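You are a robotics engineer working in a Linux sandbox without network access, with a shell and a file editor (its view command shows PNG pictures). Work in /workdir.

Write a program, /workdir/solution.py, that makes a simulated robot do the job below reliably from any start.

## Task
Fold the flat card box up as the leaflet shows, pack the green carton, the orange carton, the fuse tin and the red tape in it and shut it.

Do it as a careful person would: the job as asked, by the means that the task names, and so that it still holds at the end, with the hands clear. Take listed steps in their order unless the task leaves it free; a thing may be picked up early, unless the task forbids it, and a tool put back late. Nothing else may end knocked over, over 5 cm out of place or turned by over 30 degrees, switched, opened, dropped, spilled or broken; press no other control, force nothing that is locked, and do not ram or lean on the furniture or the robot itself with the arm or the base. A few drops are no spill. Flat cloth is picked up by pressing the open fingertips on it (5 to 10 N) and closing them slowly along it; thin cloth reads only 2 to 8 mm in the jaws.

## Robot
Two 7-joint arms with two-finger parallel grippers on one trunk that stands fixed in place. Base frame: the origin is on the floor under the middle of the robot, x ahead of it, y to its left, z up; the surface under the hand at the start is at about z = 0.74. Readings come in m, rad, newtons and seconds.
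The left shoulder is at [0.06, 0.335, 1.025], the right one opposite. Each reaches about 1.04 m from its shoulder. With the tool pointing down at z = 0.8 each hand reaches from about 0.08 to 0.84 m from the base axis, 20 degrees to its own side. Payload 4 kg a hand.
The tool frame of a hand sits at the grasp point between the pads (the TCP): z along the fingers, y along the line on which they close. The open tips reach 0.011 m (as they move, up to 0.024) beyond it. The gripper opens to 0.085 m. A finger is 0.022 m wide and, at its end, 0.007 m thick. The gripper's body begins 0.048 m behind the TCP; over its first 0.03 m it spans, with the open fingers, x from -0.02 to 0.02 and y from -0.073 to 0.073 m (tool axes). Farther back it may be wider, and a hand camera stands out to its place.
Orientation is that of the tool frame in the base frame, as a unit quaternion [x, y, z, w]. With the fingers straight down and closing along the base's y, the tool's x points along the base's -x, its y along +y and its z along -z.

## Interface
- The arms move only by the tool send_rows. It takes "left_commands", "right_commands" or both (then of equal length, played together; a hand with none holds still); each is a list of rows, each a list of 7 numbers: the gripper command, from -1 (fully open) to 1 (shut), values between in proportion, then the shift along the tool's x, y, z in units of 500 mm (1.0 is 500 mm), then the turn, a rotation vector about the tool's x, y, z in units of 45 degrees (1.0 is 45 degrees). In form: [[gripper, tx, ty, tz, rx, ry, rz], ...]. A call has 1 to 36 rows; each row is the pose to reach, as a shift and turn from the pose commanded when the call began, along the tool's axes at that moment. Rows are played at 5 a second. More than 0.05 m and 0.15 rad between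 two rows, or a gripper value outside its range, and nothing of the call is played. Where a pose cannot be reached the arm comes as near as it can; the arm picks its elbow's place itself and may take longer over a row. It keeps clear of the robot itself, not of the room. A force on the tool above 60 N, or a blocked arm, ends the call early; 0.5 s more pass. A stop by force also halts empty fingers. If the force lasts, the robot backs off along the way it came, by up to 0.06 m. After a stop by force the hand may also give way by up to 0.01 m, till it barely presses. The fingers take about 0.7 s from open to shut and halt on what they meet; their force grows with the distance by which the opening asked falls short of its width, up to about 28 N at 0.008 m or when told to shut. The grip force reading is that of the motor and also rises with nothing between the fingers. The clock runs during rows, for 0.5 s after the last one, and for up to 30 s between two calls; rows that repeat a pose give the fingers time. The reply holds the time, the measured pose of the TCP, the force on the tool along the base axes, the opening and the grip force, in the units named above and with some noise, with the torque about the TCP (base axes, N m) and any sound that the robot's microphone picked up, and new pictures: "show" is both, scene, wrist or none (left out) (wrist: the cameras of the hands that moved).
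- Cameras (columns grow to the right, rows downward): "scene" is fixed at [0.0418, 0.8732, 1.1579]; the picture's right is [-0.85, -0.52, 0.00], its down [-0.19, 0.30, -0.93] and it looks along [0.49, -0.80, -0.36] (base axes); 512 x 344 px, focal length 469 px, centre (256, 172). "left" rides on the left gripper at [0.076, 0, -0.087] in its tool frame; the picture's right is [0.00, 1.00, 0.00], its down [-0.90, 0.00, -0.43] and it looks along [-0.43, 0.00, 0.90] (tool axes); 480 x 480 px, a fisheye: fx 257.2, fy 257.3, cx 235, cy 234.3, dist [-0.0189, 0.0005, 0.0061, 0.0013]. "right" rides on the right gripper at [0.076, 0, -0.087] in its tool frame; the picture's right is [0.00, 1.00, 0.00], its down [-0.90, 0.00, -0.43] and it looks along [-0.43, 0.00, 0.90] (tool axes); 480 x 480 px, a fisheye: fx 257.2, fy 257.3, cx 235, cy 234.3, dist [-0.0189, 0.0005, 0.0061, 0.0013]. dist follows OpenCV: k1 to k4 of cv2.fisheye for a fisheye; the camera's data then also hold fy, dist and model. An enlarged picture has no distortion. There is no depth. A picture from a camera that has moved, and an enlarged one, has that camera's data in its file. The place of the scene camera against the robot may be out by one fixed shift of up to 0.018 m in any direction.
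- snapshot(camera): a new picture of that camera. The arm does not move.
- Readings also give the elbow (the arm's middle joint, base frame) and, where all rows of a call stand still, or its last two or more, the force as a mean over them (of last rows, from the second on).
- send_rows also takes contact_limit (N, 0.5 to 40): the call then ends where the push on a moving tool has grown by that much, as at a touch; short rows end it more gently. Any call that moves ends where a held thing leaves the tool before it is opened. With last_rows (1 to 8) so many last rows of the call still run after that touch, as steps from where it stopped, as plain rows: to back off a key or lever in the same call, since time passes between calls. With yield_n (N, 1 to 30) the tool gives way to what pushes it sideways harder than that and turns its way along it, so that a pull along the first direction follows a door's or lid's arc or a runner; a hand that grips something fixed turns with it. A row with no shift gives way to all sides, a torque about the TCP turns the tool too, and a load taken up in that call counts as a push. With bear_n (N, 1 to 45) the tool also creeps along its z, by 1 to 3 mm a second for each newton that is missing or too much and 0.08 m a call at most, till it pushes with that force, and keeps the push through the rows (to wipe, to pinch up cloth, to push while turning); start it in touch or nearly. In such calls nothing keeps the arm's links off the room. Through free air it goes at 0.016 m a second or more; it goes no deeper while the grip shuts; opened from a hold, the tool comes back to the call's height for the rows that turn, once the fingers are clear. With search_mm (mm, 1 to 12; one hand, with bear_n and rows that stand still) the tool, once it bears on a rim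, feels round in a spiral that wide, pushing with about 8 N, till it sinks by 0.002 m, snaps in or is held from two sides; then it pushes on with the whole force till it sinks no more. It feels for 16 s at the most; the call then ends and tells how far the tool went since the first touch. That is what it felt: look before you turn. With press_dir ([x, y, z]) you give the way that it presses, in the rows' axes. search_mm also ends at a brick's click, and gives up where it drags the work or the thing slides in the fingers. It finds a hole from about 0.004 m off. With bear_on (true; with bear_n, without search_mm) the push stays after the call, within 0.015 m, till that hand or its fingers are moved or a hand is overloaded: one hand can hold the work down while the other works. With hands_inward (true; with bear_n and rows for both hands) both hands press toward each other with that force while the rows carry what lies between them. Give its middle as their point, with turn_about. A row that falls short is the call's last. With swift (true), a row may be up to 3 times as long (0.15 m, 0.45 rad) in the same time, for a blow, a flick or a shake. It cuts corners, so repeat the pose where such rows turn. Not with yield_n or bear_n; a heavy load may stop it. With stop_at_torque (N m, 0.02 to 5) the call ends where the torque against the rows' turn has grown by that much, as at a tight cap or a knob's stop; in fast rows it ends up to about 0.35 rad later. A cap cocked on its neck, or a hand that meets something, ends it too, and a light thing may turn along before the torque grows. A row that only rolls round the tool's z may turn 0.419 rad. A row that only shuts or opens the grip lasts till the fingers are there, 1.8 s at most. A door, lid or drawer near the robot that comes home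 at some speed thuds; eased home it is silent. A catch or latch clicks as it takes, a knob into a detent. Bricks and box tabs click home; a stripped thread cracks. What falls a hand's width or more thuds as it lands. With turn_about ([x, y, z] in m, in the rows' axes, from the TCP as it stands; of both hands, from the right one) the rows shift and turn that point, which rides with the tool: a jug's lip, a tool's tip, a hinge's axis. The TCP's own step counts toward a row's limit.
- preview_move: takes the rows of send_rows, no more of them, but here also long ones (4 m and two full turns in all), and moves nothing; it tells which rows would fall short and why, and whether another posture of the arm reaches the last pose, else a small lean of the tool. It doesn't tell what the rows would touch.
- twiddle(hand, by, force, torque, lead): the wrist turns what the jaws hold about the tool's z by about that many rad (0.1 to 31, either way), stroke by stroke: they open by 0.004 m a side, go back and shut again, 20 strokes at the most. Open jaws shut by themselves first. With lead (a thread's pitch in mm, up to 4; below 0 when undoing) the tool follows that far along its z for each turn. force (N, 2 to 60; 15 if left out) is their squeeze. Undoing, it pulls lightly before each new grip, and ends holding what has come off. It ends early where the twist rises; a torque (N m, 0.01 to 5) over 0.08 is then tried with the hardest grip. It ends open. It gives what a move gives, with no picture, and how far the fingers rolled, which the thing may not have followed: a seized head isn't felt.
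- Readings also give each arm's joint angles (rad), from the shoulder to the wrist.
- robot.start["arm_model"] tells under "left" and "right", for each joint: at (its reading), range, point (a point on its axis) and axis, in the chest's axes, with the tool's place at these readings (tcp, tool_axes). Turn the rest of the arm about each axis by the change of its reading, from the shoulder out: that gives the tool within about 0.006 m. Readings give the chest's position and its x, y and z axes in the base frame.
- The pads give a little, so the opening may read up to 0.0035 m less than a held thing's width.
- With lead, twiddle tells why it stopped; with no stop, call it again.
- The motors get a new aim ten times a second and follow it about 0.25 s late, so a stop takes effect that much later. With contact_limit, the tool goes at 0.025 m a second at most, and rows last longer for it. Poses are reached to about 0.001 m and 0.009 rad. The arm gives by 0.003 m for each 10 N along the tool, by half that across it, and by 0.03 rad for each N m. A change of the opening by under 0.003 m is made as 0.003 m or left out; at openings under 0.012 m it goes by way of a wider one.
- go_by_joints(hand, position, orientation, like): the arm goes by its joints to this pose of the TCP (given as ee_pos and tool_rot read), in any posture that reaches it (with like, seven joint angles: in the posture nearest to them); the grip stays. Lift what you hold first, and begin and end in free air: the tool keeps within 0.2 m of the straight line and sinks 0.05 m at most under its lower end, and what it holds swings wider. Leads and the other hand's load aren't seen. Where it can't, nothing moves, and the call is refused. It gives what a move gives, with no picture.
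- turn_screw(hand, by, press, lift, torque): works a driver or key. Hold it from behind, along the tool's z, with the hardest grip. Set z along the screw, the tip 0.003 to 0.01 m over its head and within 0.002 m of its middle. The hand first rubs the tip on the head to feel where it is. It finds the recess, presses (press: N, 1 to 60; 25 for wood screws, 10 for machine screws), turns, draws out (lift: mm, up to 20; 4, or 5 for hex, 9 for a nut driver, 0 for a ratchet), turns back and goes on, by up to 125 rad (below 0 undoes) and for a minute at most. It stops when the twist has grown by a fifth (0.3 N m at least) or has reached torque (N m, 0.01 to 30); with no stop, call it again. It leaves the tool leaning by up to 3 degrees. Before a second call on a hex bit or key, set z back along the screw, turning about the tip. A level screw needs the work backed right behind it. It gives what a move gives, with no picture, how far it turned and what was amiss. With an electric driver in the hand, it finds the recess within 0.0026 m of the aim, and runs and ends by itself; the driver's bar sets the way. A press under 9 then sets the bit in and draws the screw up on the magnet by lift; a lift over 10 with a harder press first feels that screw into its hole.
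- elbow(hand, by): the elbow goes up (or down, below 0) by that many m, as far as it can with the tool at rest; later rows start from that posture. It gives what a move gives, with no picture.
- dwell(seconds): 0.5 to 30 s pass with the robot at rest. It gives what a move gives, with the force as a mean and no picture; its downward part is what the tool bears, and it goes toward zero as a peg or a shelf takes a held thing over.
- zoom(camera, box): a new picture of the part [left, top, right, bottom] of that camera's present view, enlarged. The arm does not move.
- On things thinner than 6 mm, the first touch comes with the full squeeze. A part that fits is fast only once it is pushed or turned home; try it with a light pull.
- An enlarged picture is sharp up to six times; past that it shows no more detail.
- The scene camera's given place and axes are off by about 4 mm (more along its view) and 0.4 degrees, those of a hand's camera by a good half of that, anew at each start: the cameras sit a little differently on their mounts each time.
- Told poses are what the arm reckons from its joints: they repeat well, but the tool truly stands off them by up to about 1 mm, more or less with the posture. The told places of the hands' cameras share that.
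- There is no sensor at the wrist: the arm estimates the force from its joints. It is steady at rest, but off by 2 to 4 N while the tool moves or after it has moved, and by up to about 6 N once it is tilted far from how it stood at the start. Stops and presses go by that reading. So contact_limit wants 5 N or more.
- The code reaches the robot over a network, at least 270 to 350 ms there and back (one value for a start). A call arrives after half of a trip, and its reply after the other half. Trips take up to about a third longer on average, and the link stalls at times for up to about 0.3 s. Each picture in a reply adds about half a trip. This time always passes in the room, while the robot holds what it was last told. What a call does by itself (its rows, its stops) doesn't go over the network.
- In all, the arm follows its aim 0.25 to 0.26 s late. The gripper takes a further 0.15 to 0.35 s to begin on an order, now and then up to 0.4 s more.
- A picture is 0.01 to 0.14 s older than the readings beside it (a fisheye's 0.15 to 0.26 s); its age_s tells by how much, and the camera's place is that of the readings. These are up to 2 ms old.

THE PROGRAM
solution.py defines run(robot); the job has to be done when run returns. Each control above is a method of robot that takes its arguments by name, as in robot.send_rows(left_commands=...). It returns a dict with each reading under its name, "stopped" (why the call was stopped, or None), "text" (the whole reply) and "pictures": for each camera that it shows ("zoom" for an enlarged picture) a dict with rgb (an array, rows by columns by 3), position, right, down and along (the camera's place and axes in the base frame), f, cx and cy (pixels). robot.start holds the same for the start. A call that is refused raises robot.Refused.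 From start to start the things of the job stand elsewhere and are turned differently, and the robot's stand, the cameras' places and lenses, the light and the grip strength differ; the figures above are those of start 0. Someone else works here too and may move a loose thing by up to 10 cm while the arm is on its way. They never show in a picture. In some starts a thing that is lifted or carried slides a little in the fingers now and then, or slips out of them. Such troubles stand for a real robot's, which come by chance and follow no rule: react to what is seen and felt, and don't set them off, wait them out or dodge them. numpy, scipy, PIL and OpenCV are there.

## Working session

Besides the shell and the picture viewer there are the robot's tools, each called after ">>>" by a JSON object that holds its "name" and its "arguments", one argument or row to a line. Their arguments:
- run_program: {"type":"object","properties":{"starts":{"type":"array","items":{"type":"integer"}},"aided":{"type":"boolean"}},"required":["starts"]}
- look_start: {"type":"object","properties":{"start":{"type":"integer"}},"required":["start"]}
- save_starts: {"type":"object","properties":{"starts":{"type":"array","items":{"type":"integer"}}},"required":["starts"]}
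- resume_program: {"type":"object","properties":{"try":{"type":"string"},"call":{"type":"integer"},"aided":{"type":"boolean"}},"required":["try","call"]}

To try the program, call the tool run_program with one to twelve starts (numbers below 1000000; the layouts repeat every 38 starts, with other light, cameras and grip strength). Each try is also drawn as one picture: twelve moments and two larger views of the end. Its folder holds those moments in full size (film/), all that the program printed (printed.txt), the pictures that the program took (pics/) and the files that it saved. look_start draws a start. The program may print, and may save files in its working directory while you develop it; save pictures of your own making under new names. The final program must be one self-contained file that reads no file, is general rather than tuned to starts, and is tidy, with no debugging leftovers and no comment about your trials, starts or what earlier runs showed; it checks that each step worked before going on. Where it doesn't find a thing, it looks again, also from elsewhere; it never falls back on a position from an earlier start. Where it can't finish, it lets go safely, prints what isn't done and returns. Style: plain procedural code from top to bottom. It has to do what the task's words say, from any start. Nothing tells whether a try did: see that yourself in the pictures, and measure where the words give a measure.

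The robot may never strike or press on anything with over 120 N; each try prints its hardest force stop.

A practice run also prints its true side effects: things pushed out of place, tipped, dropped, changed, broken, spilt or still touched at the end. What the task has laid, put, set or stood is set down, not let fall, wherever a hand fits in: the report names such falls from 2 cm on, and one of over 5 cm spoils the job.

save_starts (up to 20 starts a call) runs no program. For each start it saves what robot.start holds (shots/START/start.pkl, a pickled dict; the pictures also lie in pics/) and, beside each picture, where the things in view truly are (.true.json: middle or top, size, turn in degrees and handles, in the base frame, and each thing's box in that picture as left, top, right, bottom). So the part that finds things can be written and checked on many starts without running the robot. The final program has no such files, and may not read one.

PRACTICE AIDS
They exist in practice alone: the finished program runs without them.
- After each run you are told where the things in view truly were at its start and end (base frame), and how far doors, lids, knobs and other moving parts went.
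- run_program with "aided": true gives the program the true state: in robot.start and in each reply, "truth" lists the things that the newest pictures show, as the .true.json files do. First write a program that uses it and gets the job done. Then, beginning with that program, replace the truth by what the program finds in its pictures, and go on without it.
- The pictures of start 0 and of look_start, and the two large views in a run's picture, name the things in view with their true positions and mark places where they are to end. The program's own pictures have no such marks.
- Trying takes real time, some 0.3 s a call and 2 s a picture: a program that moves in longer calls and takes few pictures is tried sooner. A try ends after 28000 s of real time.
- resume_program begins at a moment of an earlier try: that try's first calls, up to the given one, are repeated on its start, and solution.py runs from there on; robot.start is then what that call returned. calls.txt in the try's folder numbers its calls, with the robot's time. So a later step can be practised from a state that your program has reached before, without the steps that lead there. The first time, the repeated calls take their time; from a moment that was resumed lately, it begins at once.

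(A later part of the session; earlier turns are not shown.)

>>> {"name": "run_program", "arguments": {
  "starts": [8019,8097,8175,8254,8333,8414,8492,8571,8649,8726,8805,8885],
  "aided": false
}}

```text
start 8019: the program ran to its end; ended at 904 s after 356 calls; force stops 0; side effects: none; picture: runs/102_start8019/film.png
truly, at the start (base frame, m): flat card box middle [0.507, -0.042, 0.741], turned -90.0 degrees; green carton middle [0.488, -0.255, 0.765], turned 6.0 degrees; flat card box inside top [0.508, -0.042, 0.743], turned -90.0 degrees; orange carton middle [0.496, -0.339, 0.763], turned 6.0 degrees; fuse tin middle [0.372, -0.267, 0.761], turned -84.0 degrees; red tape middle [0.38, -0.351, 0.76], turned -84.0 degrees; flat card box wall top middle [0.376, -0.042, 0.741], turned to -0.0 degrees (shut 90.0, open 0.0); flat card box inner wall middle [0.351, -0.042, 0.741], turned to 0.0 degrees (shut 90.0, open 0.0); flat card box front wall middle [0.402, -0.042, 0.741], turned to -0.0 degrees (shut 90.0, open 0.0); flat card box left front ear middle [0.4, 0.077, 0.741], turned to -0.0 degrees (shut 90.0, open 0.0); flat card box left side middle [0.507, 0.077, 0.741], turned to 0.0 degrees (shut 90.0, open 0.0); flat card box right front ear middle [0.4, -0.161, 0.741], turned to -0.0 degrees (shut 90.0, open 0.0); flat card box right side middle [0.506, -0.161, 0.741], turned to 0.0 degrees (shut 90.0, open 0.0); flat card box back wall middle [0.611, -0.042, 0.741], turned to -0.0 degrees (shut 90.0, open 0.0); flat card box left back ear middle [0.611, 0.077, 0.741], turned to 0.0 degrees (shut 90.0, open 0.0); small goods board middle [0.431, -0.303, 0.745], turned -84.0 degrees
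truly, at the end (base frame, m): flat card box middle [0.518, 0.032, 0.741], turned 1.0 degrees; flat card box inside top [0.518, 0.034, 0.743], turned 1.0 degrees; flat card box wall top middle [0.519, -0.047, 0.786], turned to 92.3 degrees (shut 90.0, open 0.0); flat card box front wall middle [0.519, -0.05, 0.764], turned to 89.4 degrees (shut 90.0, open 0.0); flat card box lid flap middle [0.519, -0.038, 0.769], turned to 86.9 degrees (shut 90.0, open 0.0); flat card box inner wall middle [0.519, -0.043, 0.764], turned to 86.8 degrees (shut 90.0, open 0.0); flat card box lid middle [0.518, 0.039, 0.787], turned to 92.6 degrees (shut 90.0, open 0.0); flat card box left lid wing middle [0.428, 0.035, 0.77], turned to 97.9 degrees (shut 90.0, open 0.0); flat card box right lid wing middle [0.607, 0.037, 0.77], turned to 97.6 degrees (shut 90.0, open 0.0); flat card box left side middle [0.421, 0.03, 0.764], turned to 89.5 degrees (shut 90.0, open 0.0); flat card box right side middle [0.614, 0.033, 0.764], turned to 89.5 degrees (shut 90.0, open 0.0); flat card box back wall middle [0.516, 0.115, 0.764], turned to 87.2 degrees (shut 90.0, open 0.0); flat card box left back ear middle [0.445, 0.109, 0.764], turned to 89.4 degrees (shut 90.0, open 0.0); flat card box right back ear middle [0.588, 0.111, 0.764], turned to 89.3 degrees (shut 90.0, open 0.0); small goods board middle [0.431, -0.303, 0.745], turned -84.0 degrees; blue t-shirt middle [0.652, 0.585, 0.786], its own corners (two of the hem, then the upper outer ends) [[0.61, 0.487, 0.742], [0.628, 0.518, 0.741], [0.692, 0.488, 0.77], [0.678, 0.489, 0.744]], the middle of its top edge [0.674, 0.643, 0.819], 12% lying open
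truly, parts that move: flat card box wall top turns from 90 (shut) to 0 (open) degrees: -0 at the start, -0 to 117.6 on the way, 92.3 at the end; flat card box inner wall turns from 90 (shut) to 0 (open) degrees: 0 at the start, 0 to 109.2 on the way, 86.8 at the end; flat card box front wall turns from 90 (shut) to 0 (open) degrees: -0 at the start, -0 to 90.6 on the way, 89.4 at the end; flat card box left front ear turns from 90 (shut) to 0 (open) degrees: -0 at the start, -78.1 to 162.9 on the way, 89.6 at the end; flat card box left side turns from 90 (shut) to 0 (open) degrees: 0 at the start, 0 to 160.7 on the way, 89.5 at the end; flat card box right front ear turns from 90 (shut) to 0 (open) degrees: -0 at the start, -71.8 to 163.7 on the way, 89.6 at the end; flat card box right side turns from 90 (shut) to 0 (open) degrees: 0 at the start, 0 to 159.1 on the way, 89.5 at the end; flat card box back wall turns from 90 (shut) to 0 (open) degrees: -0 at the start, -0 to 90.7 on the way, 87.2 at the end
The box is folded, packed and shut.

start 8097: the program ran to its end; ended at 931 s after 358 calls; force stops 0; side effects: none; picture: runs/102_start8097/film.png
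truly, at the start (base frame, m): flat card box middle [0.519, 0.143, 0.741], turned -116.0 degrees; green carton middle [0.47, -0.167, 0.765], turned 54.0 degrees; flat card box inside top [0.52, 0.143, 0.743], turned -116.0 degrees; orange carton middle [0.537, -0.217, 0.763], turned 54.0 degrees; fuse tin middle [0.4, -0.262, 0.761], turned -36.0 degrees; red tape middle [0.468, -0.311, 0.76], turned -36.0 degrees; flat card box front wall middle [0.425, 0.189, 0.741], turned to -0.0 degrees (shut 90.0, open 0.0); flat card box left side middle [0.57, 0.251, 0.741], turned to 0.0 degrees (shut 90.0, open 0.0); flat card box back wall middle [0.612, 0.098, 0.741], turned to -0.0 degrees (shut 90.0, open 0.0); flat card box wall top middle [0.401, 0.2, 0.741], turned to -0.0 degrees (shut 90.0, open 0.0); flat card box right side middle [0.467, 0.036, 0.741], turned to 0.0 degrees (shut 90.0, open 0.0); flat card box left front ear middle [0.474, 0.297, 0.741], turned to -0.0 degrees (shut 90.0, open 0.0); flat card box inner wall middle [0.379, 0.211, 0.741], turned to 0.0 degrees (shut 90.0, open 0.0); small goods board middle [0.467, -0.242, 0.745], turned -36.0 degrees; flat card box left back ear middle [0.664, 0.205, 0.741], turned to 0.0 degrees (shut 90.0, open 0.0); flat card box right front ear middle [0.371, 0.083, 0.741], turned to -0.0 degrees (shut 90.0, open 0.0)
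truly, at the end (base frame, m): flat card box middle [0.514, 0.03, 0.741], turned 1.0 degrees; flat card box inside top [0.514, 0.032, 0.743], turned 1.0 degrees; flat card box wall top middle [0.515, -0.049, 0.786], turned to 93.1 degrees (shut 90.0, open 0.0); flat card box lid flap middle [0.515, -0.04, 0.77], turned to 87.2 degrees (shut 90.0, open 0.0); flat card box front wall middle [0.515, -0.052, 0.764], turned to 89.4 degrees (shut 90.0, open 0.0); flat card box inner wall middle [0.515, -0.045, 0.764], turned to 86.0 degrees (shut 90.0, open 0.0); flat card box lid middle [0.514, 0.037, 0.787], turned to 92.2 degrees (shut 90.0, open 0.0); flat card box left lid wing middle [0.425, 0.033, 0.77], turned to 97.8 degrees (shut 90.0, open 0.0); flat card box right lid wing middle [0.604, 0.035, 0.77], turned to 97.6 degrees (shut 90.0, open 0.0); flat card box left side middle [0.418, 0.029, 0.764], turned to 89.6 degrees (shut 90.0, open 0.0); flat card box right side middle [0.611, 0.031, 0.764], turned to 89.6 degrees (shut 90.0, open 0.0); small goods board middle [0.467, -0.242, 0.745], turned -36.0 degrees; flat card box back wall middle [0.514, 0.113, 0.764], turned to 87.2 degrees (shut 90.0, open 0.0); flat card box left back ear middle [0.442, 0.108, 0.764], turned to 89.4 degrees (shut 90.0, open 0.0); flat card box right back ear middle [0.585, 0.109, 0.764], turned to 89.4 degrees (shut 90.0, open 0.0); blue t-shirt middle [0.702, 0.635, 0.786], its own corners (two of the hem, then the upper outer ends) [[0.66, 0.537, 0.742], [0.678, 0.568, 0.741], [0.742, 0.538, 0.77], [0.728, 0.539, 0.744]], the middle of its top edge [0.724, 0.693, 0.819], 12% lying open
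truly, parts that move: flat card box front wall turns from 90 (shut) to 0 (open) degrees: -0 at the start, -0 to 90.6 on the way, 89.4 at the end; flat card box left side turns from 90 (shut) to 0 (open) degrees: 0 at the start, 0 to 160.8 on the way, 89.6 at the end; flat card box back wall turns from 90 (shut) to 0 (open) degrees: -0 at the start, -0 to 90.7 on the way, 87.2 at the end; flat card box wall top turns from 90 (shut) to 0 (open) degrees: -0 at the start, -0 to 118 on the way, 93.1 at the end; flat card box right side turns from 90 (shut) to 0 (open) degrees: 0 at the start, 0 to 159.9 on the way, 89.6 at the end; flat card box left front ear turns from 90 (shut) to 0 (open) degrees: -0 at the start, -78.3 to 165.6 on the way, 89.6 at the end; flat card box inner wall turns from 90 (shut) to 0 (open) degrees: 0 at the start, 0 to 108.6 on the way, 86 at the end; flat card box left back ear turns from 90 (shut) to 0 (open) degrees: 0 at the start, -78.3 to 172 on the way, 89.4 at the end
The box is folded, packed and shut.

start 8175: the program ran to its end; ended at 979 s after 379 calls; force stops 0; side effects: none; picture: runs/102_start8175/film.png
truly, at the start (base frame, m): flat card box middle [0.622, 0.171, 0.741], turned -20.0 degrees; green carton middle [0.648, -0.241, 0.765], turned -36.0 degrees; flat card box inside top [0.623, 0.172, 0.743], turned -20.0 degrees; orange carton middle [0.598, -0.309, 0.763], turned -36.0 degrees; fuse tin middle [0.553, -0.172, 0.761], turned -126.0 degrees; red tape middle [0.504, -0.24, 0.76], turned -126.0 degrees; flat card box left side middle [0.51, 0.211, 0.741], turned to 0.0 degrees (shut 90.0, open 0.0); flat card box left front ear middle [0.474, 0.111, 0.741], turned to -0.0 degrees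 (shut 90.0, open 0.0); flat card box front wall middle [0.586, 0.073, 0.741], turned to -0.0 degrees (shut 90.0, open 0.0); flat card box wall top middle [0.577, 0.048, 0.741], turned to -0.0 degrees (shut 90.0, open 0.0); flat card box inner wall middle [0.569, 0.024, 0.741], turned to 0.0 degrees (shut 90.0, open 0.0); flat card box left back ear middle [0.546, 0.309, 0.741], turned to 0.0 degrees (shut 90.0, open 0.0); flat card box back wall middle [0.658, 0.268, 0.741], turned to -0.0 degrees (shut 90.0, open 0.0); small goods board middle [0.573, -0.239, 0.745], turned -126.0 degrees; flat card box right side middle [0.734, 0.13, 0.741], turned to 0.0 degrees (shut 90.0, open 0.0); flat card box right front ear middle [0.697, 0.029, 0.741], turned to -0.0 degrees (shut 90.0, open 0.0)
truly, at the end (base frame, m): flat card box middle [0.516, 0.028, 0.741], turned 1.0 degrees; flat card box inside top [0.516, 0.03, 0.743], turned 1.0 degrees; flat card box wall top middle [0.517, -0.05, 0.786], turned to 92.1 degrees (shut 90.0, open 0.0); flat card box front wall middle [0.517, -0.054, 0.764], turned to 89.4 degrees (shut 90.0, open 0.0); flat card box lid flap middle [0.517, -0.042, 0.768], turned to 86.6 degrees (shut 90.0, open 0.0); flat card box inner wall middle [0.517, -0.046, 0.764], turned to 87.0 degrees (shut 90.0, open 0.0); flat card box lid middle [0.516, 0.035, 0.786], turned to 92.9 degrees (shut 90.0, open 0.0); flat card box left lid wing middle [0.426, 0.032, 0.769], turned to 97.9 degrees (shut 90.0, open 0.0); flat card box right lid wing middle [0.605, 0.033, 0.769], turned to 98.0 degrees (shut 90.0, open 0.0); flat card box left side middle [0.419, 0.027, 0.764], turned to 89.5 degrees (shut 90.0, open 0.0); flat card box right side middle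 [0.613, 0.029, 0.764], turned to 89.4 degrees (shut 90.0, open 0.0); small goods board middle [0.573, -0.239, 0.745], turned -126.0 degrees; flat card box back wall middle [0.515, 0.111, 0.764], turned to 87.2 degrees (shut 90.0, open 0.0); flat card box left back ear middle [0.444, 0.106, 0.764], turned to 89.4 degrees (shut 90.0, open 0.0); flat card box right back ear middle [0.586, 0.107, 0.764], turned to 89.4 degrees (shut 90.0, open 0.0)
truly, parts that move: flat card box left side turns from 90 (shut) to 0 (open) degrees: 0 at the start, 0 to 161.3 on the way, 89.5 at the end; flat card box left front ear turns from 90 (shut) to 0 (open) degrees: -0 at the start, -78.9 to 164.8 on the way, 89.6 at the end; flat card box front wall turns from 90 (shut) to 0 (open) degrees: -0 at the start, -0 to 90.6 on the way, 89.4 at the end; flat card box wall top turns from 90 (shut) to 0 (open) degrees: -0 at the start, -0 to 118.8 on the way, 92.1 at the end; flat card box inner wall turns from 90 (shut) to 0 (open) degrees: 0 at the start, 0 to 111.4 on the way, 87 at the end; flat card box left back ear turns from 90 (shut) to 0 (open) degrees: 0 at the start, -78.9 to 172 on the way, 89.4 at the end; flat card box back wall turns from 90 (shut) to 0 (open) degrees: -0 at the start, -0.4 to 90.7 on the way, 87.2 at the end; flat card box right side turns from 90 (shut) to 0 (open) degrees: 0 at the start, 0 to 159.9 on the way, 89.4 at the end
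The box is folded, packed and shut.

start 8254: the program ran to its end; ended at 987 s after 374 calls; force stops 0; side effects: none; picture: runs/102_start8254/film.png
truly, at the start (base frame, m): flat card box middle [0.524, 0.063, 0.741], turned -93.0 degrees; green carton middle [0.407, -0.323, 0.765], turned -88.0 degrees; flat card box inside top [0.525, 0.063, 0.743], turned -93.0 degrees; orange carton middle [0.323, -0.325, 0.763], turned -88.0 degrees; fuse tin middle [0.404, -0.206, 0.761], turned -178.0 degrees; red tape middle [0.32, -0.208, 0.76], turned -178.0 degrees; flat card box inner wall middle [0.368, 0.07, 0.741], turned to 0.0 degrees (shut 90.0, open 0.0); flat card box wall top middle [0.393, 0.069, 0.741], turned to -0.0 degrees (shut 90.0, open 0.0); flat card box front wall middle [0.419, 0.068, 0.741], turned to -0.0 degrees (shut 90.0, open 0.0); small goods board middle [0.363, -0.262, 0.745], turned -178.0 degrees; flat card box right front ear middle [0.411, -0.051, 0.741], turned to -0.0 degrees (shut 90.0, open 0.0); flat card box left front ear middle [0.422, 0.187, 0.741], turned to -0.0 degrees (shut 90.0, open 0.0); flat card box right side middle [0.518, -0.056, 0.741], turned to 0.0 degrees (shut 90.0, open 0.0); flat card box left side middle [0.529, 0.182, 0.741], turned to 0.0 degrees (shut 90.0, open 0.0); flat card box back wall middle [0.628, 0.058, 0.741], turned to -0.0 degrees (shut 90.0, open 0.0); flat card box right back ear middle [0.622, -0.06, 0.741], turned to 0.0 degrees (shut 90.0, open 0.0)
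truly, at the end (base frame, m): flat card box middle [0.513, 0.027, 0.741], turned 1.0 degrees; flat card box inside top [0.513, 0.029, 0.743], turned 1.0 degrees; flat card box wall top middle [0.514, -0.052, 0.786], turned to 92.3 degrees (shut 90.0, open 0.0); flat card box lid flap middle [0.514, -0.043, 0.77], turned to 87.1 degrees (shut 90.0, open 0.0); flat card box front wall middle [0.514, -0.055, 0.764], turned to 89.4 degrees (shut 90.0, open 0.0); flat card box inner wall middle [0.514, -0.048, 0.764], turned to 86.8 degrees (shut 90.0, open 0.0); flat card box lid middle [0.512, 0.034, 0.787], turned to 92.3 degrees (shut 90.0, open 0.0); flat card box right lid wing middle [0.602, 0.032, 0.77], turned to 97.8 degrees (shut 90.0, open 0.0); flat card box left lid wing middle [0.423, 0.03, 0.77], turned to 98.2 degrees (shut 90.0, open 0.0); flat card box right side middle [0.609, 0.028, 0.764], turned to 89.5 degrees (shut 90.0, open 0.0); flat card box left side middle [0.416, 0.025, 0.764], turned to 89.5 degrees (shut 90.0, open 0.0); flat card box back wall middle [0.511, 0.11, 0.764], turned to 87.2 degrees (shut 90.0, open 0.0); flat card box right back ear middle [0.583, 0.107, 0.764], turned to 89.3 degrees (shut 90.0, open 0.0); flat card box left back ear middle [0.44, 0.104, 0.764], turned to 89.3 degrees (shut 90.0, open 0.0); small goods board middle [0.363, -0.262, 0.745], turned -178.0 degrees; blue t-shirt middle [0.652, 0.585, 0.786], its own corners (two of the hem, then the upper outer ends) [[0.61, 0.487, 0.742], [0.628, 0.518, 0.741], [0.692, 0.488, 0.77], [0.678, 0.489, 0.744]], the middle of its top edge [0.674, 0.643, 0.819], 12% lying open
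truly, parts that move: flat card box inner wall turns from 90 (shut) to 0 (open) degrees: 0 at the start, -0.4 to 111.1 on the way, 86.8 at the end; flat card box wall top turns from 90 (shut) to 0 (open) degrees: -0 at the start, -0 to 120 on the way, 92.3 at the end; flat card box front wall turns from 90 (shut) to 0 (open) degrees: -0 at the start, -0 to 90.6 on the way, 89.4 at the end; flat card box right front ear turns from 90 (shut) to 0 (open) degrees: -0 at the start, -76 to 164.1 on the way, 89.6 at the end; flat card box left front ear turns from 90 (shut) to 0 (open) degrees: -0 at the start, -78.8 to 161.7 on the way, 89.6 at the end; flat card box right side turns from 90 (shut) to 0 (open) degrees: 0 at the start, 0 to 160.2 on the way, 89.5 at the end; flat card box left side turns from 90 (shut) to 0 (open) degrees: 0 at the start, 0 to 160.9 on the way, 89.5 at the end; flat card box back wall turns from 90 (shut) to 0 (open) degrees: -0 at the start, -0.1 to 90.7 on the way, 87.2 at the end
The box is folded, packed and shut.

start 8333: the program ran to its end; ended at 933 s after 358 calls; force stops 0; side effects: none; picture: runs/102_start8333/film.png
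truly, at the start (base frame, m): flat card box middle [0.407, 0.136, 0.741], turned 14.0 degrees; green carton middle [0.39, -0.147, 0.765], turned 44.0 degrees; flat card box inside top [0.406, 0.138, 0.743], turned 14.0 degrees; orange carton middle [0.448, -0.207, 0.763], turned 44.0 degrees; fuse tin middle [0.305, -0.228, 0.761], turned -46.0 degrees; red tape middle [0.363, -0.288, 0.76], turned -46.0 degrees; flat card box front wall middle [0.432, 0.035, 0.741], turned to -0.0 degrees (shut 90.0, open 0.0); flat card box wall top middle [0.438, 0.01, 0.741], turned to -0.0 degrees (shut 90.0, open 0.0); small goods board middle [0.374, -0.22, 0.745], turned -46.0 degrees; flat card box inner wall middle [0.444, -0.015, 0.741], turned to 0.0 degrees (shut 90.0, open 0.0); flat card box right front ear middle [0.548, 0.061, 0.741], turned to -0.0 degrees (shut 90.0, open 0.0); flat card box right side middle [0.522, 0.164, 0.741], turned to 0.0 degrees (shut 90.0, open 0.0); flat card box left front ear middle [0.317, 0.004, 0.741], turned to -0.0 degrees (shut 90.0, open 0.0); flat card box left side middle [0.291, 0.108, 0.741], turned to 0.0 degrees (shut 90.0, open 0.0); flat card box back wall middle [0.382, 0.237, 0.741], turned to -0.0 degrees (shut 90.0, open 0.0); flat card box right back ear middle [0.498, 0.265, 0.741], turned to 0.0 degrees (shut 90.0, open 0.0)
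truly, at the end (base frame, m): flat card box middle [0.51, 0.038, 0.741], turned 1.0 degrees; flat card box inside top [0.51, 0.039, 0.743], turned 1.0 degrees; flat card box wall top middle [0.512, -0.041, 0.786], turned to 92.9 degrees (shut 90.0, open 0.0); flat card box front wall middle [0.512, -0.044, 0.764], turned to 89.4 degrees (shut 90.0, open 0.0); flat card box lid flap middle [0.512, -0.033, 0.768], turned to 86.5 degrees (shut 90.0, open 0.0); flat card box inner wall middle [0.512, -0.037, 0.764], turned to 86.2 degrees (shut 90.0, open 0.0); flat card box lid middle [0.51, 0.045, 0.786], turned to 93.0 degrees (shut 90.0, open 0.0); flat card box right lid wing middle [0.599, 0.044, 0.769], turned to 98.2 degrees (shut 90.0, open 0.0); flat card box left lid wing middle [0.42, 0.04, 0.769], turned to 98.3 degrees (shut 90.0, open 0.0); flat card box right side middle [0.607, 0.04, 0.764], turned to 89.5 degrees (shut 90.0, open 0.0); flat card box left side middle [0.413, 0.035, 0.764], turned to 89.6 degrees (shut 90.0, open 0.0); flat card box back wall middle [0.508, 0.12, 0.764], turned to 87.2 degrees (shut 90.0, open 0.0); flat card box right back ear middle [0.579, 0.118, 0.764], turned to 89.4 degrees (shut 90.0, open 0.0); flat card box left back ear middle [0.437, 0.114, 0.764], turned to 89.4 degrees (shut 90.0, open 0.0); small goods board middle [0.374, -0.22, 0.745], turned -46.0 degrees; blue t-shirt middle [0.602, 0.635, 0.786], its own corners (two of the hem, then the upper outer ends) [[0.56, 0.537, 0.742], [0.578, 0.568, 0.741], [0.642, 0.538, 0.77], [0.628, 0.539, 0.744]], the middle of its top edge [0.624, 0.693, 0.819], 12% lying open
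truly, parts that move: flat card box front wall turns from 90 (shut) to 0 (open) degrees: -0 at the start, -0 to 90.6 on the way, 89.4 at the end; flat card box wall top turns from 90 (shut) to 0 (open) degrees: -0 at the start, -0 to 116.3 on the way, 92.9 at the end; flat card box inner wall turns from 90 (shut) to 0 (open) degrees: 0 at the start, 0 to 109.9 on the way, 86.2 at the end; flat card box right front ear turns from 90 (shut) to 0 (open) degrees: -0 at the start, -74.4 to 162.7 on the way, 89.6 at the end; flat card box right side turns from 90 (shut) to 0 (open) degrees: 0 at the start, 0 to 159.7 on the way, 89.5 at the end; flat card box left front ear turns from 90 (shut) to 0 (open) degrees: -0 at the start, -78.9 to 164.1 on the way, 89.6 at the end; flat card box left side turns from 90 (shut) to 0 (open) degrees: 0 at the start, 0 to 160.9 on the way, 89.6 at the end; flat card box back wall turns from 90 (shut) to 0 (open) degrees: -0 at the start, -0.2 to 90.7 on the way, 87.2 at the end
The box is folded, packed and shut.

start 8414: the program ran to its end; ended at 1007 s after 380 calls; force stops 0; side effects: none; picture: runs/102_start8414/film.png
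truly, at the start (base frame, m): flat card box middle [0.438, 0.123, 0.741], turned 20.0 degrees; green carton middle [0.455, -0.17, 0.765], turned 4.0 degrees; flat card box inside top [0.438, 0.125, 0.743], turned 20.0 degrees; orange carton middle [0.461, -0.254, 0.763], turned 4.0 degrees; fuse tin middle [0.338, -0.178, 0.761], turned -86.0 degrees; red tape middle [0.344, -0.262, 0.76], turned -86.0 degrees; small goods board middle [0.396, -0.216, 0.745], turned -86.0 degrees; flat card box front wall middle [0.474, 0.025, 0.741], turned to -0.0 degrees (shut 90.0, open 0.0); flat card box wall top middle [0.483, 0.001, 0.741], turned to -0.0 degrees (shut 90.0, open 0.0); flat card box right side middle [0.55, 0.164, 0.741], turned to 0.0 degrees (shut 90.0, open 0.0); flat card box left side middle [0.326, 0.082, 0.741], turned to 0.0 degrees (shut 90.0, open 0.0); flat card box inner wall middle [0.492, -0.023, 0.741], turned to 0.0 degrees (shut 90.0, open 0.0); flat card box back wall middle [0.402, 0.221, 0.741], turned to -0.0 degrees (shut 90.0, open 0.0); flat card box right front ear middle [0.587, 0.064, 0.741], turned to -0.0 degrees (shut 90.0, open 0.0); flat card box left front ear middle [0.363, -0.018, 0.741], turned to -0.0 degrees (shut 90.0, open 0.0); flat card box right back ear middle [0.514, 0.262, 0.741], turned to 0.0 degrees (shut 90.0, open 0.0)
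truly, at the end (base frame, m): flat card box middle [0.515, 0.022, 0.741], turned 1.0 degrees; flat card box inside top [0.515, 0.024, 0.743], turned 1.0 degrees; flat card box wall top middle [0.516, -0.056, 0.786], turned to 93.2 degrees (shut 90.0, open 0.0); flat card box lid flap middle [0.516, -0.048, 0.769], turned to 87.0 degrees (shut 90.0, open 0.0); flat card box front wall middle [0.516, -0.06, 0.764], turned to 89.4 degrees (shut 90.0, open 0.0); flat card box inner wall middle [0.516, -0.053, 0.764], turned to 85.9 degrees (shut 90.0, open 0.0); flat card box lid middle [0.515, 0.029, 0.787], turned to 92.4 degrees (shut 90.0, open 0.0); flat card box right lid wing middle [0.604, 0.028, 0.77], turned to 99.0 degrees (shut 90.0, open 0.0); flat card box left lid wing middle [0.425, 0.025, 0.77], turned to 98.3 degrees (shut 90.0, open 0.0); flat card box right side middle [0.611, 0.024, 0.764], turned to 89.6 degrees (shut 90.0, open 0.0); flat card box left side middle [0.418, 0.02, 0.764], turned to 89.6 degrees (shut 90.0, open 0.0); small goods board middle [0.396, -0.216, 0.745], turned -86.0 degrees; flat card box back wall middle [0.513, 0.105, 0.764], turned to 87.2 degrees (shut 90.0, open 0.0); flat card box right back ear middle [0.584, 0.102, 0.764], turned to 89.4 degrees (shut 90.0, open 0.0); flat card box left back ear middle [0.442, 0.099, 0.764], turned to 89.4 degrees (shut 90.0, open 0.0); box leaflet middle [0.816, 0.039, 0.873], turned -85.0 degrees
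truly, parts that move: flat card box front wall turns from 90 (shut) to 0 (open) degrees: -0 at the start, -0 to 90.7 on the way, 89.4 at the end; flat card box wall top turns from 90 (shut) to 0 (open) degrees: -0 at the start, -0 to 117.3 on the way, 93.2 at the end; flat card box right side turns from 90 (shut) to 0 (open) degrees: 0 at the start, 0 to 160 on the way, 89.6 at the end; flat card box left side turns from 90 (shut) to 0 (open) degrees: 0 at the start, 0 to 161 on the way, 89.6 at the end; flat card box inner wall turns from 90 (shut) to 0 (open) degrees: 0 at the start, 0 to 108.2 on the way, 85.9 at the end; flat card box back wall turns from 90 (shut) to 0 (open) degrees: -0 at the start, -0.1 to 90.7 on the way, 87.2 at the end; flat card box right front ear turns from 90 (shut) to 0 (open) degrees: -0 at the start, -75.6 to 161.6 on the way, 89.6 at the end; flat card box left front ear turns from 90 (shut) to 0 (open) degrees: -0 at the start, -78.9 to 166.3 on the way, 89.6 at the end
The box is folded, packed and shut.

start 8492: the program ran to its end; ended at 926 s after 355 calls; force stops 0; side effects: none; picture: runs/102_start8492/film.png
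truly, at the start (base frame, m): flat card box middle [0.454, 0.13, 0.741], turned 1.0 degrees; green carton middle [0.43, -0.252, 0.765], turned -97.0 degrees; flat card box inside top [0.454, 0.132, 0.743], turned 1.0 degrees; orange carton middle [0.347, -0.242, 0.763], turned -97.0 degrees; fuse tin middle [0.444, -0.136, 0.761], turned 173.0 degrees; red tape middle [0.36, -0.126, 0.76], turned 173.0 degrees; flat card box right side middle [0.573, 0.131, 0.741], turned to 0.0 degrees (shut 90.0, open 0.0); flat card box right front ear middle [0.574, 0.024, 0.741], turned to -0.0 degrees (shut 90.0, open 0.0); flat card box front wall middle [0.455, 0.026, 0.741], turned to -0.0 degrees (shut 90.0, open 0.0); flat card box wall top middle [0.455, 0.0, 0.741], turned to -0.0 degrees (shut 90.0, open 0.0); flat card box inner wall middle [0.455, -0.026, 0.741], turned to 0.0 degrees (shut 90.0, open 0.0); flat card box right back ear middle [0.572, 0.235, 0.741], turned to 0.0 degrees (shut 90.0, open 0.0); flat card box back wall middle [0.453, 0.234, 0.741], turned to -0.0 degrees (shut 90.0, open 0.0); flat card box left side middle [0.335, 0.129, 0.741], turned to 0.0 degrees (shut 90.0, open 0.0); flat card box left front ear middle [0.336, 0.022, 0.741], turned to -0.0 degrees (shut 90.0, open 0.0); small goods board middle [0.396, -0.186, 0.745], turned 173.0 degrees
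truly, at the end (base frame, m): flat card box middle [0.516, 0.063, 0.741], turned 0.0 degrees; flat card box inside top [0.516, 0.065, 0.743], turned 0.0 degrees; flat card box wall top middle [0.516, -0.015, 0.786], turned to 93.4 degrees (shut 90.0, open 0.0); flat card box lid flap middle [0.516, -0.007, 0.769], turned to 86.9 degrees (shut 90.0, open 0.0); flat card box front wall middle [0.516, -0.019, 0.764], turned to 89.4 degrees (shut 90.0, open 0.0); flat card box inner wall middle [0.516, -0.011, 0.764], turned to 85.7 degrees (shut 90.0, open 0.0); flat card box lid middle [0.516, 0.07, 0.787], turned to 92.5 degrees (shut 90.0, open 0.0); flat card box right lid wing middle [0.605, 0.068, 0.77], turned to 98.0 degrees (shut 90.0, open 0.0); flat card box left lid wing middle [0.426, 0.067, 0.77], turned to 98.2 degrees (shut 90.0, open 0.0); flat card box right side middle [0.612, 0.064, 0.764], turned to 89.6 degrees (shut 90.0, open 0.0); flat card box left side middle [0.419, 0.063, 0.764], turned to 89.6 degrees (shut 90.0, open 0.0); small goods board middle [0.396, -0.186, 0.745], turned 173.0 degrees; flat card box back wall middle [0.515, 0.146, 0.764], turned to 87.2 degrees (shut 90.0, open 0.0); flat card box right back ear middle [0.586, 0.142, 0.764], turned to 89.4 degrees (shut 90.0, open 0.0); flat card box left back ear middle [0.444, 0.141, 0.764], turned to 89.4 degrees (shut 90.0, open 0.0); blue t-shirt middle [0.602, 0.635, 0.786], its own corners (two of the hem, then the upper outer ends) [[0.56, 0.537, 0.742], [0.578, 0.568, 0.741], [0.642, 0.538, 0.77], [0.628, 0.539, 0.744]], the middle of its top edge [0.624, 0.693, 0.819], 12% lying open
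truly, parts that move: flat card box right side turns from 90 (shut) to 0 (open) degrees: 0 at the start, 0 to 159.1 on the way, 89.6 at the end; flat card box right front ear turns from 90 (shut) to 0 (open) degrees: -0 at the start, -71.9 to 161.4 on the way, 89.6 at the end; flat card box front wall turns from 90 (shut) to 0 (open) degrees: -0 at the start, -0 to 90.6 on the way, 89.4 at the end; flat card box wall top turns from 90 (shut) to 0 (open) degrees: -0 at the start, -0 to 120.5 on the way, 93.4 at the end; flat card box inner wall turns from 90 (shut) to 0 (open) degrees: 0 at the start, -0.4 to 110.1 on the way, 85.7 at the end; flat card box right back ear turns from 90 (shut) to 0 (open) degrees: 0 at the start, -71.9 to 172 on the way, 89.4 at the end; flat card box back wall turns from 90 (shut) to 0 (open) degrees: -0 at the start, -0.1 to 90.7 on the way, 87.2 at the end; flat card box left side turns from 90 (shut) to 0 (open) degrees: 0 at the start, 0 to 160.7 on the way, 89.6 at the end
The box is folded, packed and shut.

start 8571: the program ran to its end; ended at 918 s after 356 calls; force stops 0; side effects: none; picture: runs/102_start8571/film.png
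truly, at the start (base frame, m): flat card box middle [0.546, -0.002, 0.741], turned -66.0 degrees; green carton middle [0.391, -0.343, 0.765], turned 133.0 degrees; flat card box inside top [0.548, -0.002, 0.743], turned -66.0 degrees; orange carton middle [0.452, -0.285, 0.763], turned 133.0 degrees; fuse tin middle [0.471, -0.428, 0.761], turned 43.0 degrees; red tape middle [0.532, -0.37, 0.76], turned 43.0 degrees; flat card box left front ear middle [0.4, 0.063, 0.741], turned to -0.0 degrees (shut 90.0, open 0.0); small goods board middle [0.464, -0.359, 0.745], turned 43.0 degrees; flat card box inner wall middle [0.404, -0.066, 0.741], turned to 0.0 degrees (shut 90.0, open 0.0); flat card box wall top middle [0.427, -0.055, 0.741], turned to -0.0 degrees (shut 90.0, open 0.0); flat card box front wall middle [0.451, -0.045, 0.741], turned to -0.0 degrees (shut 90.0, open 0.0); flat card box left side middle [0.498, 0.107, 0.741], turned to 0.0 degrees (shut 90.0, open 0.0); flat card box right front ear middle [0.497, -0.155, 0.741], turned to -0.0 degrees (shut 90.0, open 0.0); flat card box left back ear middle [0.592, 0.149, 0.741], turned to 0.0 degrees (shut 90.0, open 0.0); flat card box right side middle [0.595, -0.111, 0.741], turned to 0.0 degrees (shut 90.0, open 0.0); flat card box back wall middle [0.641, 0.04, 0.741], turned to -0.0 degrees (shut 90.0, open 0.0)
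truly, at the end (base frame, m): flat card box middle [0.51, 0.024, 0.741], turned 1.0 degrees; flat card box inside top [0.51, 0.026, 0.743], turned 1.0 degrees; flat card box wall top middle [0.511, -0.054, 0.786], turned to 93.4 degrees (shut 90.0, open 0.0); flat card box front wall middle [0.511, -0.058, 0.764], turned to 89.4 degrees (shut 90.0, open 0.0); flat card box lid flap middle [0.511, -0.046, 0.769], turned to 86.8 degrees (shut 90.0, open 0.0); flat card box inner wall middle [0.511, -0.051, 0.764], turned to 85.7 degrees (shut 90.0, open 0.0); flat card box lid middle [0.51, 0.031, 0.787], turned to 92.7 degrees (shut 90.0, open 0.0); flat card box left lid wing middle [0.42, 0.027, 0.77], turned to 98.1 degrees (shut 90.0, open 0.0); flat card box right lid wing middle [0.6, 0.03, 0.77], turned to 97.8 degrees (shut 90.0, open 0.0); flat card box left side middle [0.413, 0.023, 0.764], turned to 89.6 degrees (shut 90.0, open 0.0); flat card box right side middle [0.607, 0.026, 0.764], turned to 89.6 degrees (shut 90.0, open 0.0); flat card box back wall middle [0.509, 0.107, 0.764], turned to 87.2 degrees (shut 90.0, open 0.0); flat card box left back ear middle [0.438, 0.102, 0.764], turned to 89.4 degrees (shut 90.0, open 0.0); flat card box right back ear middle [0.58, 0.104, 0.764], turned to 89.4 degrees (shut 90.0, open 0.0); small goods board middle [0.464, -0.359, 0.745], turned 43.0 degrees; blue t-shirt middle [0.702, 0.535, 0.786], its own corners (two of the hem, then the upper outer ends) [[0.66, 0.437, 0.742], [0.678, 0.468, 0.741], [0.742, 0.438, 0.77], [0.728, 0.439, 0.744]], the middle of its top edge [0.724, 0.593, 0.819], 12% lying open
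truly, parts that move: flat card box left front ear turns from 90 (shut) to 0 (open) degrees: -0 at the start, -77.8 to 165.2 on the way, 89.6 at the end; flat card box inner wall turns from 90 (shut) to 0 (open) degrees: 0 at the start, 0 to 109.6 on the way, 85.7 at the end; flat card box wall top turns from 90 (shut) to 0 (open) degrees: -0 at the start, -0 to 120 on the way, 93.4 at the end; flat card box front wall turns from 90 (shut) to 0 (open) degrees: -0 at the start, -0 to 90.6 on the way, 89.4 at the end; flat card box left side turns from 90 (shut) to 0 (open) degrees: 0 at the start, 0 to 160.6 on the way, 89.6 at the end; flat card box right front ear turns from 90 (shut) to 0 (open) degrees: -0 at the start, -76.3 to 161.3 on the way, 89.6 at the end; flat card box left back ear turns from 90 (shut) to 0 (open) degrees: 0 at the start, -77.7 to 172 on the way, 89.4 at the end; flat card box right side turns from 90 (shut) to 0 (open) degrees: 0 at the start, 0 to 160.2 on the way, 89.6 at the end
The box is folded, packed and shut.

start 8649: the program ran to its end; ended at 998 s after 393 calls; force stops 0; side effects: none; picture: runs/102_start8649/film.png
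truly, at the start (base frame, m): flat card box middle [0.469, 0.041, 0.741], turned -113.0 degrees; green carton middle [0.411, -0.296, 0.765], turned -179.0 degrees; flat card box inside top [0.471, 0.04, 0.743], turned -113.0 degrees; orange carton middle [0.408, -0.212, 0.763], turned -179.0 degrees; fuse tin middle [0.527, -0.293, 0.761], turned 91.0 degrees; red tape middle [0.525, -0.209, 0.76], turned 91.0 degrees; flat card box left side middle [0.515, 0.151, 0.741], turned to 0.0 degrees (shut 90.0, open 0.0); flat card box left back ear middle [0.61, 0.111, 0.741], turned to 0.0 degrees (shut 90.0, open 0.0); flat card box back wall middle [0.565, 0.001, 0.741], turned to -0.0 degrees (shut 90.0, open 0.0); flat card box left front ear middle [0.416, 0.192, 0.741], turned to -0.0 degrees (shut 90.0, open 0.0); flat card box front wall middle [0.373, 0.081, 0.741], turned to -0.0 degrees (shut 90.0, open 0.0); flat card box left lid wing middle [0.701, 0.063, 0.741], turned to 0.0 degrees (shut 90.0, open 0.0); flat card box wall top middle [0.349, 0.091, 0.741], turned to -0.0 degrees (shut 90.0, open 0.0); flat card box lid middle [0.657, -0.037, 0.741], turned to 0.0 degrees (shut 90.0, open 0.0); flat card box right side middle [0.423, -0.069, 0.741], turned to 0.0 degrees (shut 90.0, open 0.0); flat card box inner wall middle [0.325, 0.101, 0.741], turned to -0.0 degrees (shut 90.0, open 0.0)
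truly, at the end (base frame, m): flat card box middle [0.518, 0.037, 0.741], turned -1.0 degrees; flat card box inside top [0.518, 0.039, 0.743], turned -1.0 degrees; flat card box wall top middle [0.517, -0.041, 0.786], turned to 91.8 degrees (shut 90.0, open 0.0); flat card box front wall middle [0.517, -0.045, 0.764], turned to 89.3 degrees (shut 90.0, open 0.0); flat card box lid flap middle [0.518, -0.033, 0.768], turned to 86.8 degrees (shut 90.0, open 0.0); flat card box inner wall middle [0.518, -0.038, 0.764], turned to 87.3 degrees (shut 90.0, open 0.0); flat card box lid middle [0.518, 0.044, 0.787], turned to 92.7 degrees (shut 90.0, open 0.0); flat card box left lid wing middle [0.428, 0.042, 0.769], turned to 97.3 degrees (shut 90.0, open 0.0); flat card box right lid wing middle [0.608, 0.04, 0.769], turned to 97.3 degrees (shut 90.0, open 0.0); flat card box left side middle [0.422, 0.038, 0.764], turned to 89.5 degrees (shut 90.0, open 0.0); flat card box right side middle [0.615, 0.036, 0.764], turned to 89.5 degrees (shut 90.0, open 0.0); small goods board middle [0.471, -0.252, 0.745], turned 91.0 degrees; flat card box back wall middle [0.519, 0.12, 0.764], turned to 87.2 degrees (shut 90.0, open 0.0); flat card box left back ear middle [0.448, 0.116, 0.764], turned to 89.4 degrees (shut 90.0, open 0.0); flat card box right back ear middle [0.59, 0.115, 0.764], turned to 89.4 degrees (shut 90.0, open 0.0); blue t-shirt middle [0.703, 0.534, 0.786], its own corners (two of the hem, then the upper outer ends) [[0.661, 0.436, 0.742], [0.679, 0.468, 0.741], [0.742, 0.437, 0.77], [0.729, 0.438, 0.744]], the middle of its top edge [0.724, 0.593, 0.819], 12% lying open
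truly, parts that move: flat card box left side turns from 90 (shut) to 0 (open) degrees: 0 at the start, 0 to 160.9 on the way, 89.5 at the end; flat card box left back ear turns from 90 (shut) to 0 (open) degrees: 0 at the start, -78.7 to 172 on the way, 89.4 at the end; flat card box back wall turns from 90 (shut) to 0 (open) degrees: -0 at the start, -0 to 90.7 on the way, 87.2 at the end; flat card box left front ear turns from 90 (shut) to 0 (open) degrees: -0 at the start, -78.8 to 164.7 on the way, 89.6 at the end; flat card box front wall turns from 90 (shut) to 0 (open) degrees: -0 at the start, -0 to 90.6 on the way, 89.3 at the end; flat card box left lid wing turns from 90 (shut) to 0 (open) degrees: 0 at the start, 0 to 172 on the way, 97.3 at the end; flat card box wall top turns from 90 (shut) to 0 (open) degrees: -0 at the start, -0 to 116.7 on the way, 91.8 at the end; flat card box lid turns from 90 (shut) to 0 (open) degrees: 0 at the start, -0.6 to 92.7 on the way, 92.7 at the end
The box is folded, packed and shut.

start 8726: the program ran to its end; ended at 905 s after 356 calls; force stops 0; side effects: none; picture: runs/102_start8726/film.png
truly, at the start (base frame, m): flat card box middle [0.563, 0.128, 0.741], turned 5.0 degrees; green carton middle [0.486, -0.183, 0.765], turned 43.0 degrees; flat card box inside top [0.563, 0.129, 0.743], turned 5.0 degrees; orange carton middle [0.543, -0.245, 0.763], turned 43.0 degrees; fuse tin middle [0.4, -0.262, 0.761], turned -47.0 degrees; red tape middle [0.456, -0.324, 0.76], turned -47.0 degrees; flat card box left side middle [0.444, 0.117, 0.741], turned to 0.0 degrees (shut 90.0, open 0.0); flat card box left back ear middle [0.435, 0.22, 0.741], turned to 0.0 degrees (shut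 90.0, open 0.0); small goods board middle [0.469, -0.256, 0.745], turned -47.0 degrees; flat card box left front ear middle [0.454, 0.01, 0.741], turned to -0.0 degrees (shut 90.0, open 0.0); flat card box back wall middle [0.554, 0.231, 0.741], turned to -0.0 degrees (shut 90.0, open 0.0); flat card box left lid wing middle [0.436, 0.323, 0.741], turned to 0.0 degrees (shut 90.0, open 0.0); flat card box front wall middle [0.572, 0.024, 0.741], turned to -0.0 degrees (shut 90.0, open 0.0); flat card box wall top middle [0.575, -0.002, 0.741], turned to -0.0 degrees (shut 90.0, open 0.0); flat card box lid middle [0.545, 0.33, 0.741], turned to 0.0 degrees (shut 90.0, open 0.0); flat card box inner wall middle [0.577, -0.027, 0.741], turned to 0.0 degrees (shut 90.0, open 0.0)
truly, at the end (base frame, m): flat card box middle [0.51, 0.026, 0.741], turned 1.0 degrees; flat card box inside top [0.51, 0.028, 0.743], turned 1.0 degrees; flat card box wall top middle [0.511, -0.053, 0.786], turned to 93.0 degrees (shut 90.0, open 0.0); flat card box front wall middle [0.511, -0.056, 0.764], turned to 89.4 degrees (shut 90.0, open 0.0); flat card box lid flap middle [0.511, -0.044, 0.769], turned to 86.9 degrees (shut 90.0, open 0.0); flat card box inner wall middle [0.511, -0.049, 0.764], turned to 86.1 degrees (shut 90.0, open 0.0); flat card box lid middle [0.51, 0.033, 0.787], turned to 92.6 degrees (shut 90.0, open 0.0); flat card box right lid wing middle [0.599, 0.031, 0.77], turned to 97.7 degrees (shut 90.0, open 0.0); flat card box left lid wing middle [0.42, 0.029, 0.77], turned to 97.7 degrees (shut 90.0, open 0.0); flat card box right side middle [0.606, 0.027, 0.764], turned to 89.6 degrees (shut 90.0, open 0.0); flat card box left side middle [0.413, 0.025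, 0.764], turned to 89.6 degrees (shut 90.0, open 0.0); small goods board middle [0.469, -0.256, 0.745], turned -47.0 degrees; flat card box back wall middle [0.508, 0.109, 0.764], turned to 87.2 degrees (shut 90.0, open 0.0); flat card box right back ear middle [0.58, 0.105, 0.764], turned to 89.4 degrees (shut 90.0, open 0.0); flat card box left back ear middle [0.437, 0.103, 0.764], turned to 89.4 degrees (shut 90.0, open 0.0); blue t-shirt middle [0.702, 0.585, 0.786], its own corners (two of the hem, then the upper outer ends) [[0.66, 0.487, 0.742], [0.678, 0.518, 0.741], [0.742, 0.488, 0.77], [0.728, 0.489, 0.744]], the middle of its top edge [0.724, 0.643, 0.819], 12% lying open
truly, parts that move: flat card box left side turns from 90 (shut) to 0 (open) degrees: 0 at the start, 0 to 160.7 on the way, 89.6 at the end; flat card box left back ear turns from 90 (shut) to 0 (open) degrees: 0 at the start, -78 to 172 on the way, 89.4 at the end; flat card box left front ear turns from 90 (shut) to 0 (open) degrees: -0 at the start, -78 to 165.2 on the way, 89.6 at the end; flat card box back wall turns from 90 (shut) to 0 (open) degrees: -0 at the start, -0.2 to 90.7 on the way, 87.2 at the end; flat card box left lid wing turns from 90 (shut) to 0 (open) degrees: 0 at the start, 0 to 172 on the way, 97.7 at the end; flat card box front wall turns from 90 (shut) to 0 (open) degrees: -0 at the start, -0 to 90.6 on the way, 89.4 at the end; flat card box wall top turns from 90 (shut) to 0 (open) degrees: -0 at the start, -0 to 118.8 on the way, 93 at the end; flat card box lid turns from 90 (shut) to 0 (open) degrees: 0 at the start, -0.4 to 92.6 on the way, 92.6 at the end
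The box is folded, packed and shut.

start 8805: the program ran to its end; ended at 1035 s after 402 calls; force stops 0; side effects: none; picture: runs/102_start8805/film.png
truly, at the start (base frame, m): flat card box middle [0.484, 0.178, 0.741], turned -2.0 degrees; green carton middle [0.372, -0.117, 0.765], turned 72.0 degrees; flat card box inside top [0.484, 0.179, 0.743], turned -2.0 degrees; orange carton middle [0.452, -0.144, 0.763], turned 72.0 degrees; fuse tin middle [0.336, -0.228, 0.761], turned -18.0 degrees; red tape middle [0.415, -0.255, 0.76], turned -18.0 degrees; small goods board middle [0.393, -0.189, 0.745], turned -18.0 degrees; flat card box left side middle [0.365, 0.182, 0.741], turned to 0.0 degrees (shut 90.0, open 0.0); flat card box front wall middle [0.48, 0.073, 0.741], turned to -0.0 degrees (shut 90.0, open 0.0); flat card box left front ear middle [0.361, 0.076, 0.741], turned to -0.0 degrees (shut 90.0, open 0.0); flat card box wall top middle [0.479, 0.048, 0.741], turned to -0.0 degrees (shut 90.0, open 0.0); flat card box inner wall middle [0.478, 0.022, 0.741], turned to 0.0 degrees (shut 90.0, open 0.0); flat card box back wall middle [0.488, 0.282, 0.741], turned to -0.0 degrees (shut 90.0, open 0.0); flat card box left back ear middle [0.369, 0.286, 0.741], turned to 0.0 degrees (shut 90.0, open 0.0); flat card box right side middle [0.603, 0.173, 0.741], turned to 0.0 degrees (shut 90.0, open 0.0); flat card box right front ear middle [0.599, 0.066, 0.741], turned to -0.0 degrees (shut 90.0, open 0.0)
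truly, at the end (base frame, m): flat card box middle [0.515, 0.081, 0.741], turned 1.0 degrees; flat card box inside top [0.515, 0.082, 0.743], turned 1.0 degrees; flat card box wall top middle [0.516, 0.002, 0.786], turned to 93.1 degrees (shut 90.0, open 0.0); flat card box front wall middle [0.516, -0.001, 0.764], turned to 89.4 degrees (shut 90.0, open 0.0); flat card box lid flap middle [0.516, 0.011, 0.769], turned to 86.8 degrees (shut 90.0, open 0.0); flat card box inner wall middle [0.516, 0.006, 0.764], turned to 86.0 degrees (shut 90.0, open 0.0); flat card box lid middle [0.515, 0.088, 0.787], turned to 92.6 degrees (shut 90.0, open 0.0); flat card box left lid wing middle [0.425, 0.083, 0.77], turned to 98.3 degrees (shut 90.0, open 0.0); flat card box right lid wing middle [0.604, 0.086, 0.77], turned to 98.4 degrees (shut 90.0, open 0.0); flat card box left side middle [0.418, 0.079, 0.764], turned to 89.6 degrees (shut 90.0, open 0.0); flat card box right side middle [0.612, 0.082, 0.764], turned to 89.6 degrees (shut 90.0, open 0.0); flat card box back wall middle [0.514, 0.163, 0.764], turned to 87.2 degrees (shut 90.0, open 0.0); flat card box left back ear middle [0.443, 0.158, 0.764], turned to 89.4 degrees (shut 90.0, open 0.0); flat card box right back ear middle [0.585, 0.16, 0.764], turned to 89.4 degrees (shut 90.0, open 0.0); small goods board middle [0.393, -0.189, 0.745], turned -18.0 degrees; blue t-shirt middle [0.653, 0.634, 0.786], its own corners (two of the hem, then the upper outer ends) [[0.611, 0.536, 0.742], [0.629, 0.568, 0.741], [0.692, 0.537, 0.77], [0.679, 0.538, 0.744]], the middle of its top edge [0.674, 0.693, 0.819], 12% lying open
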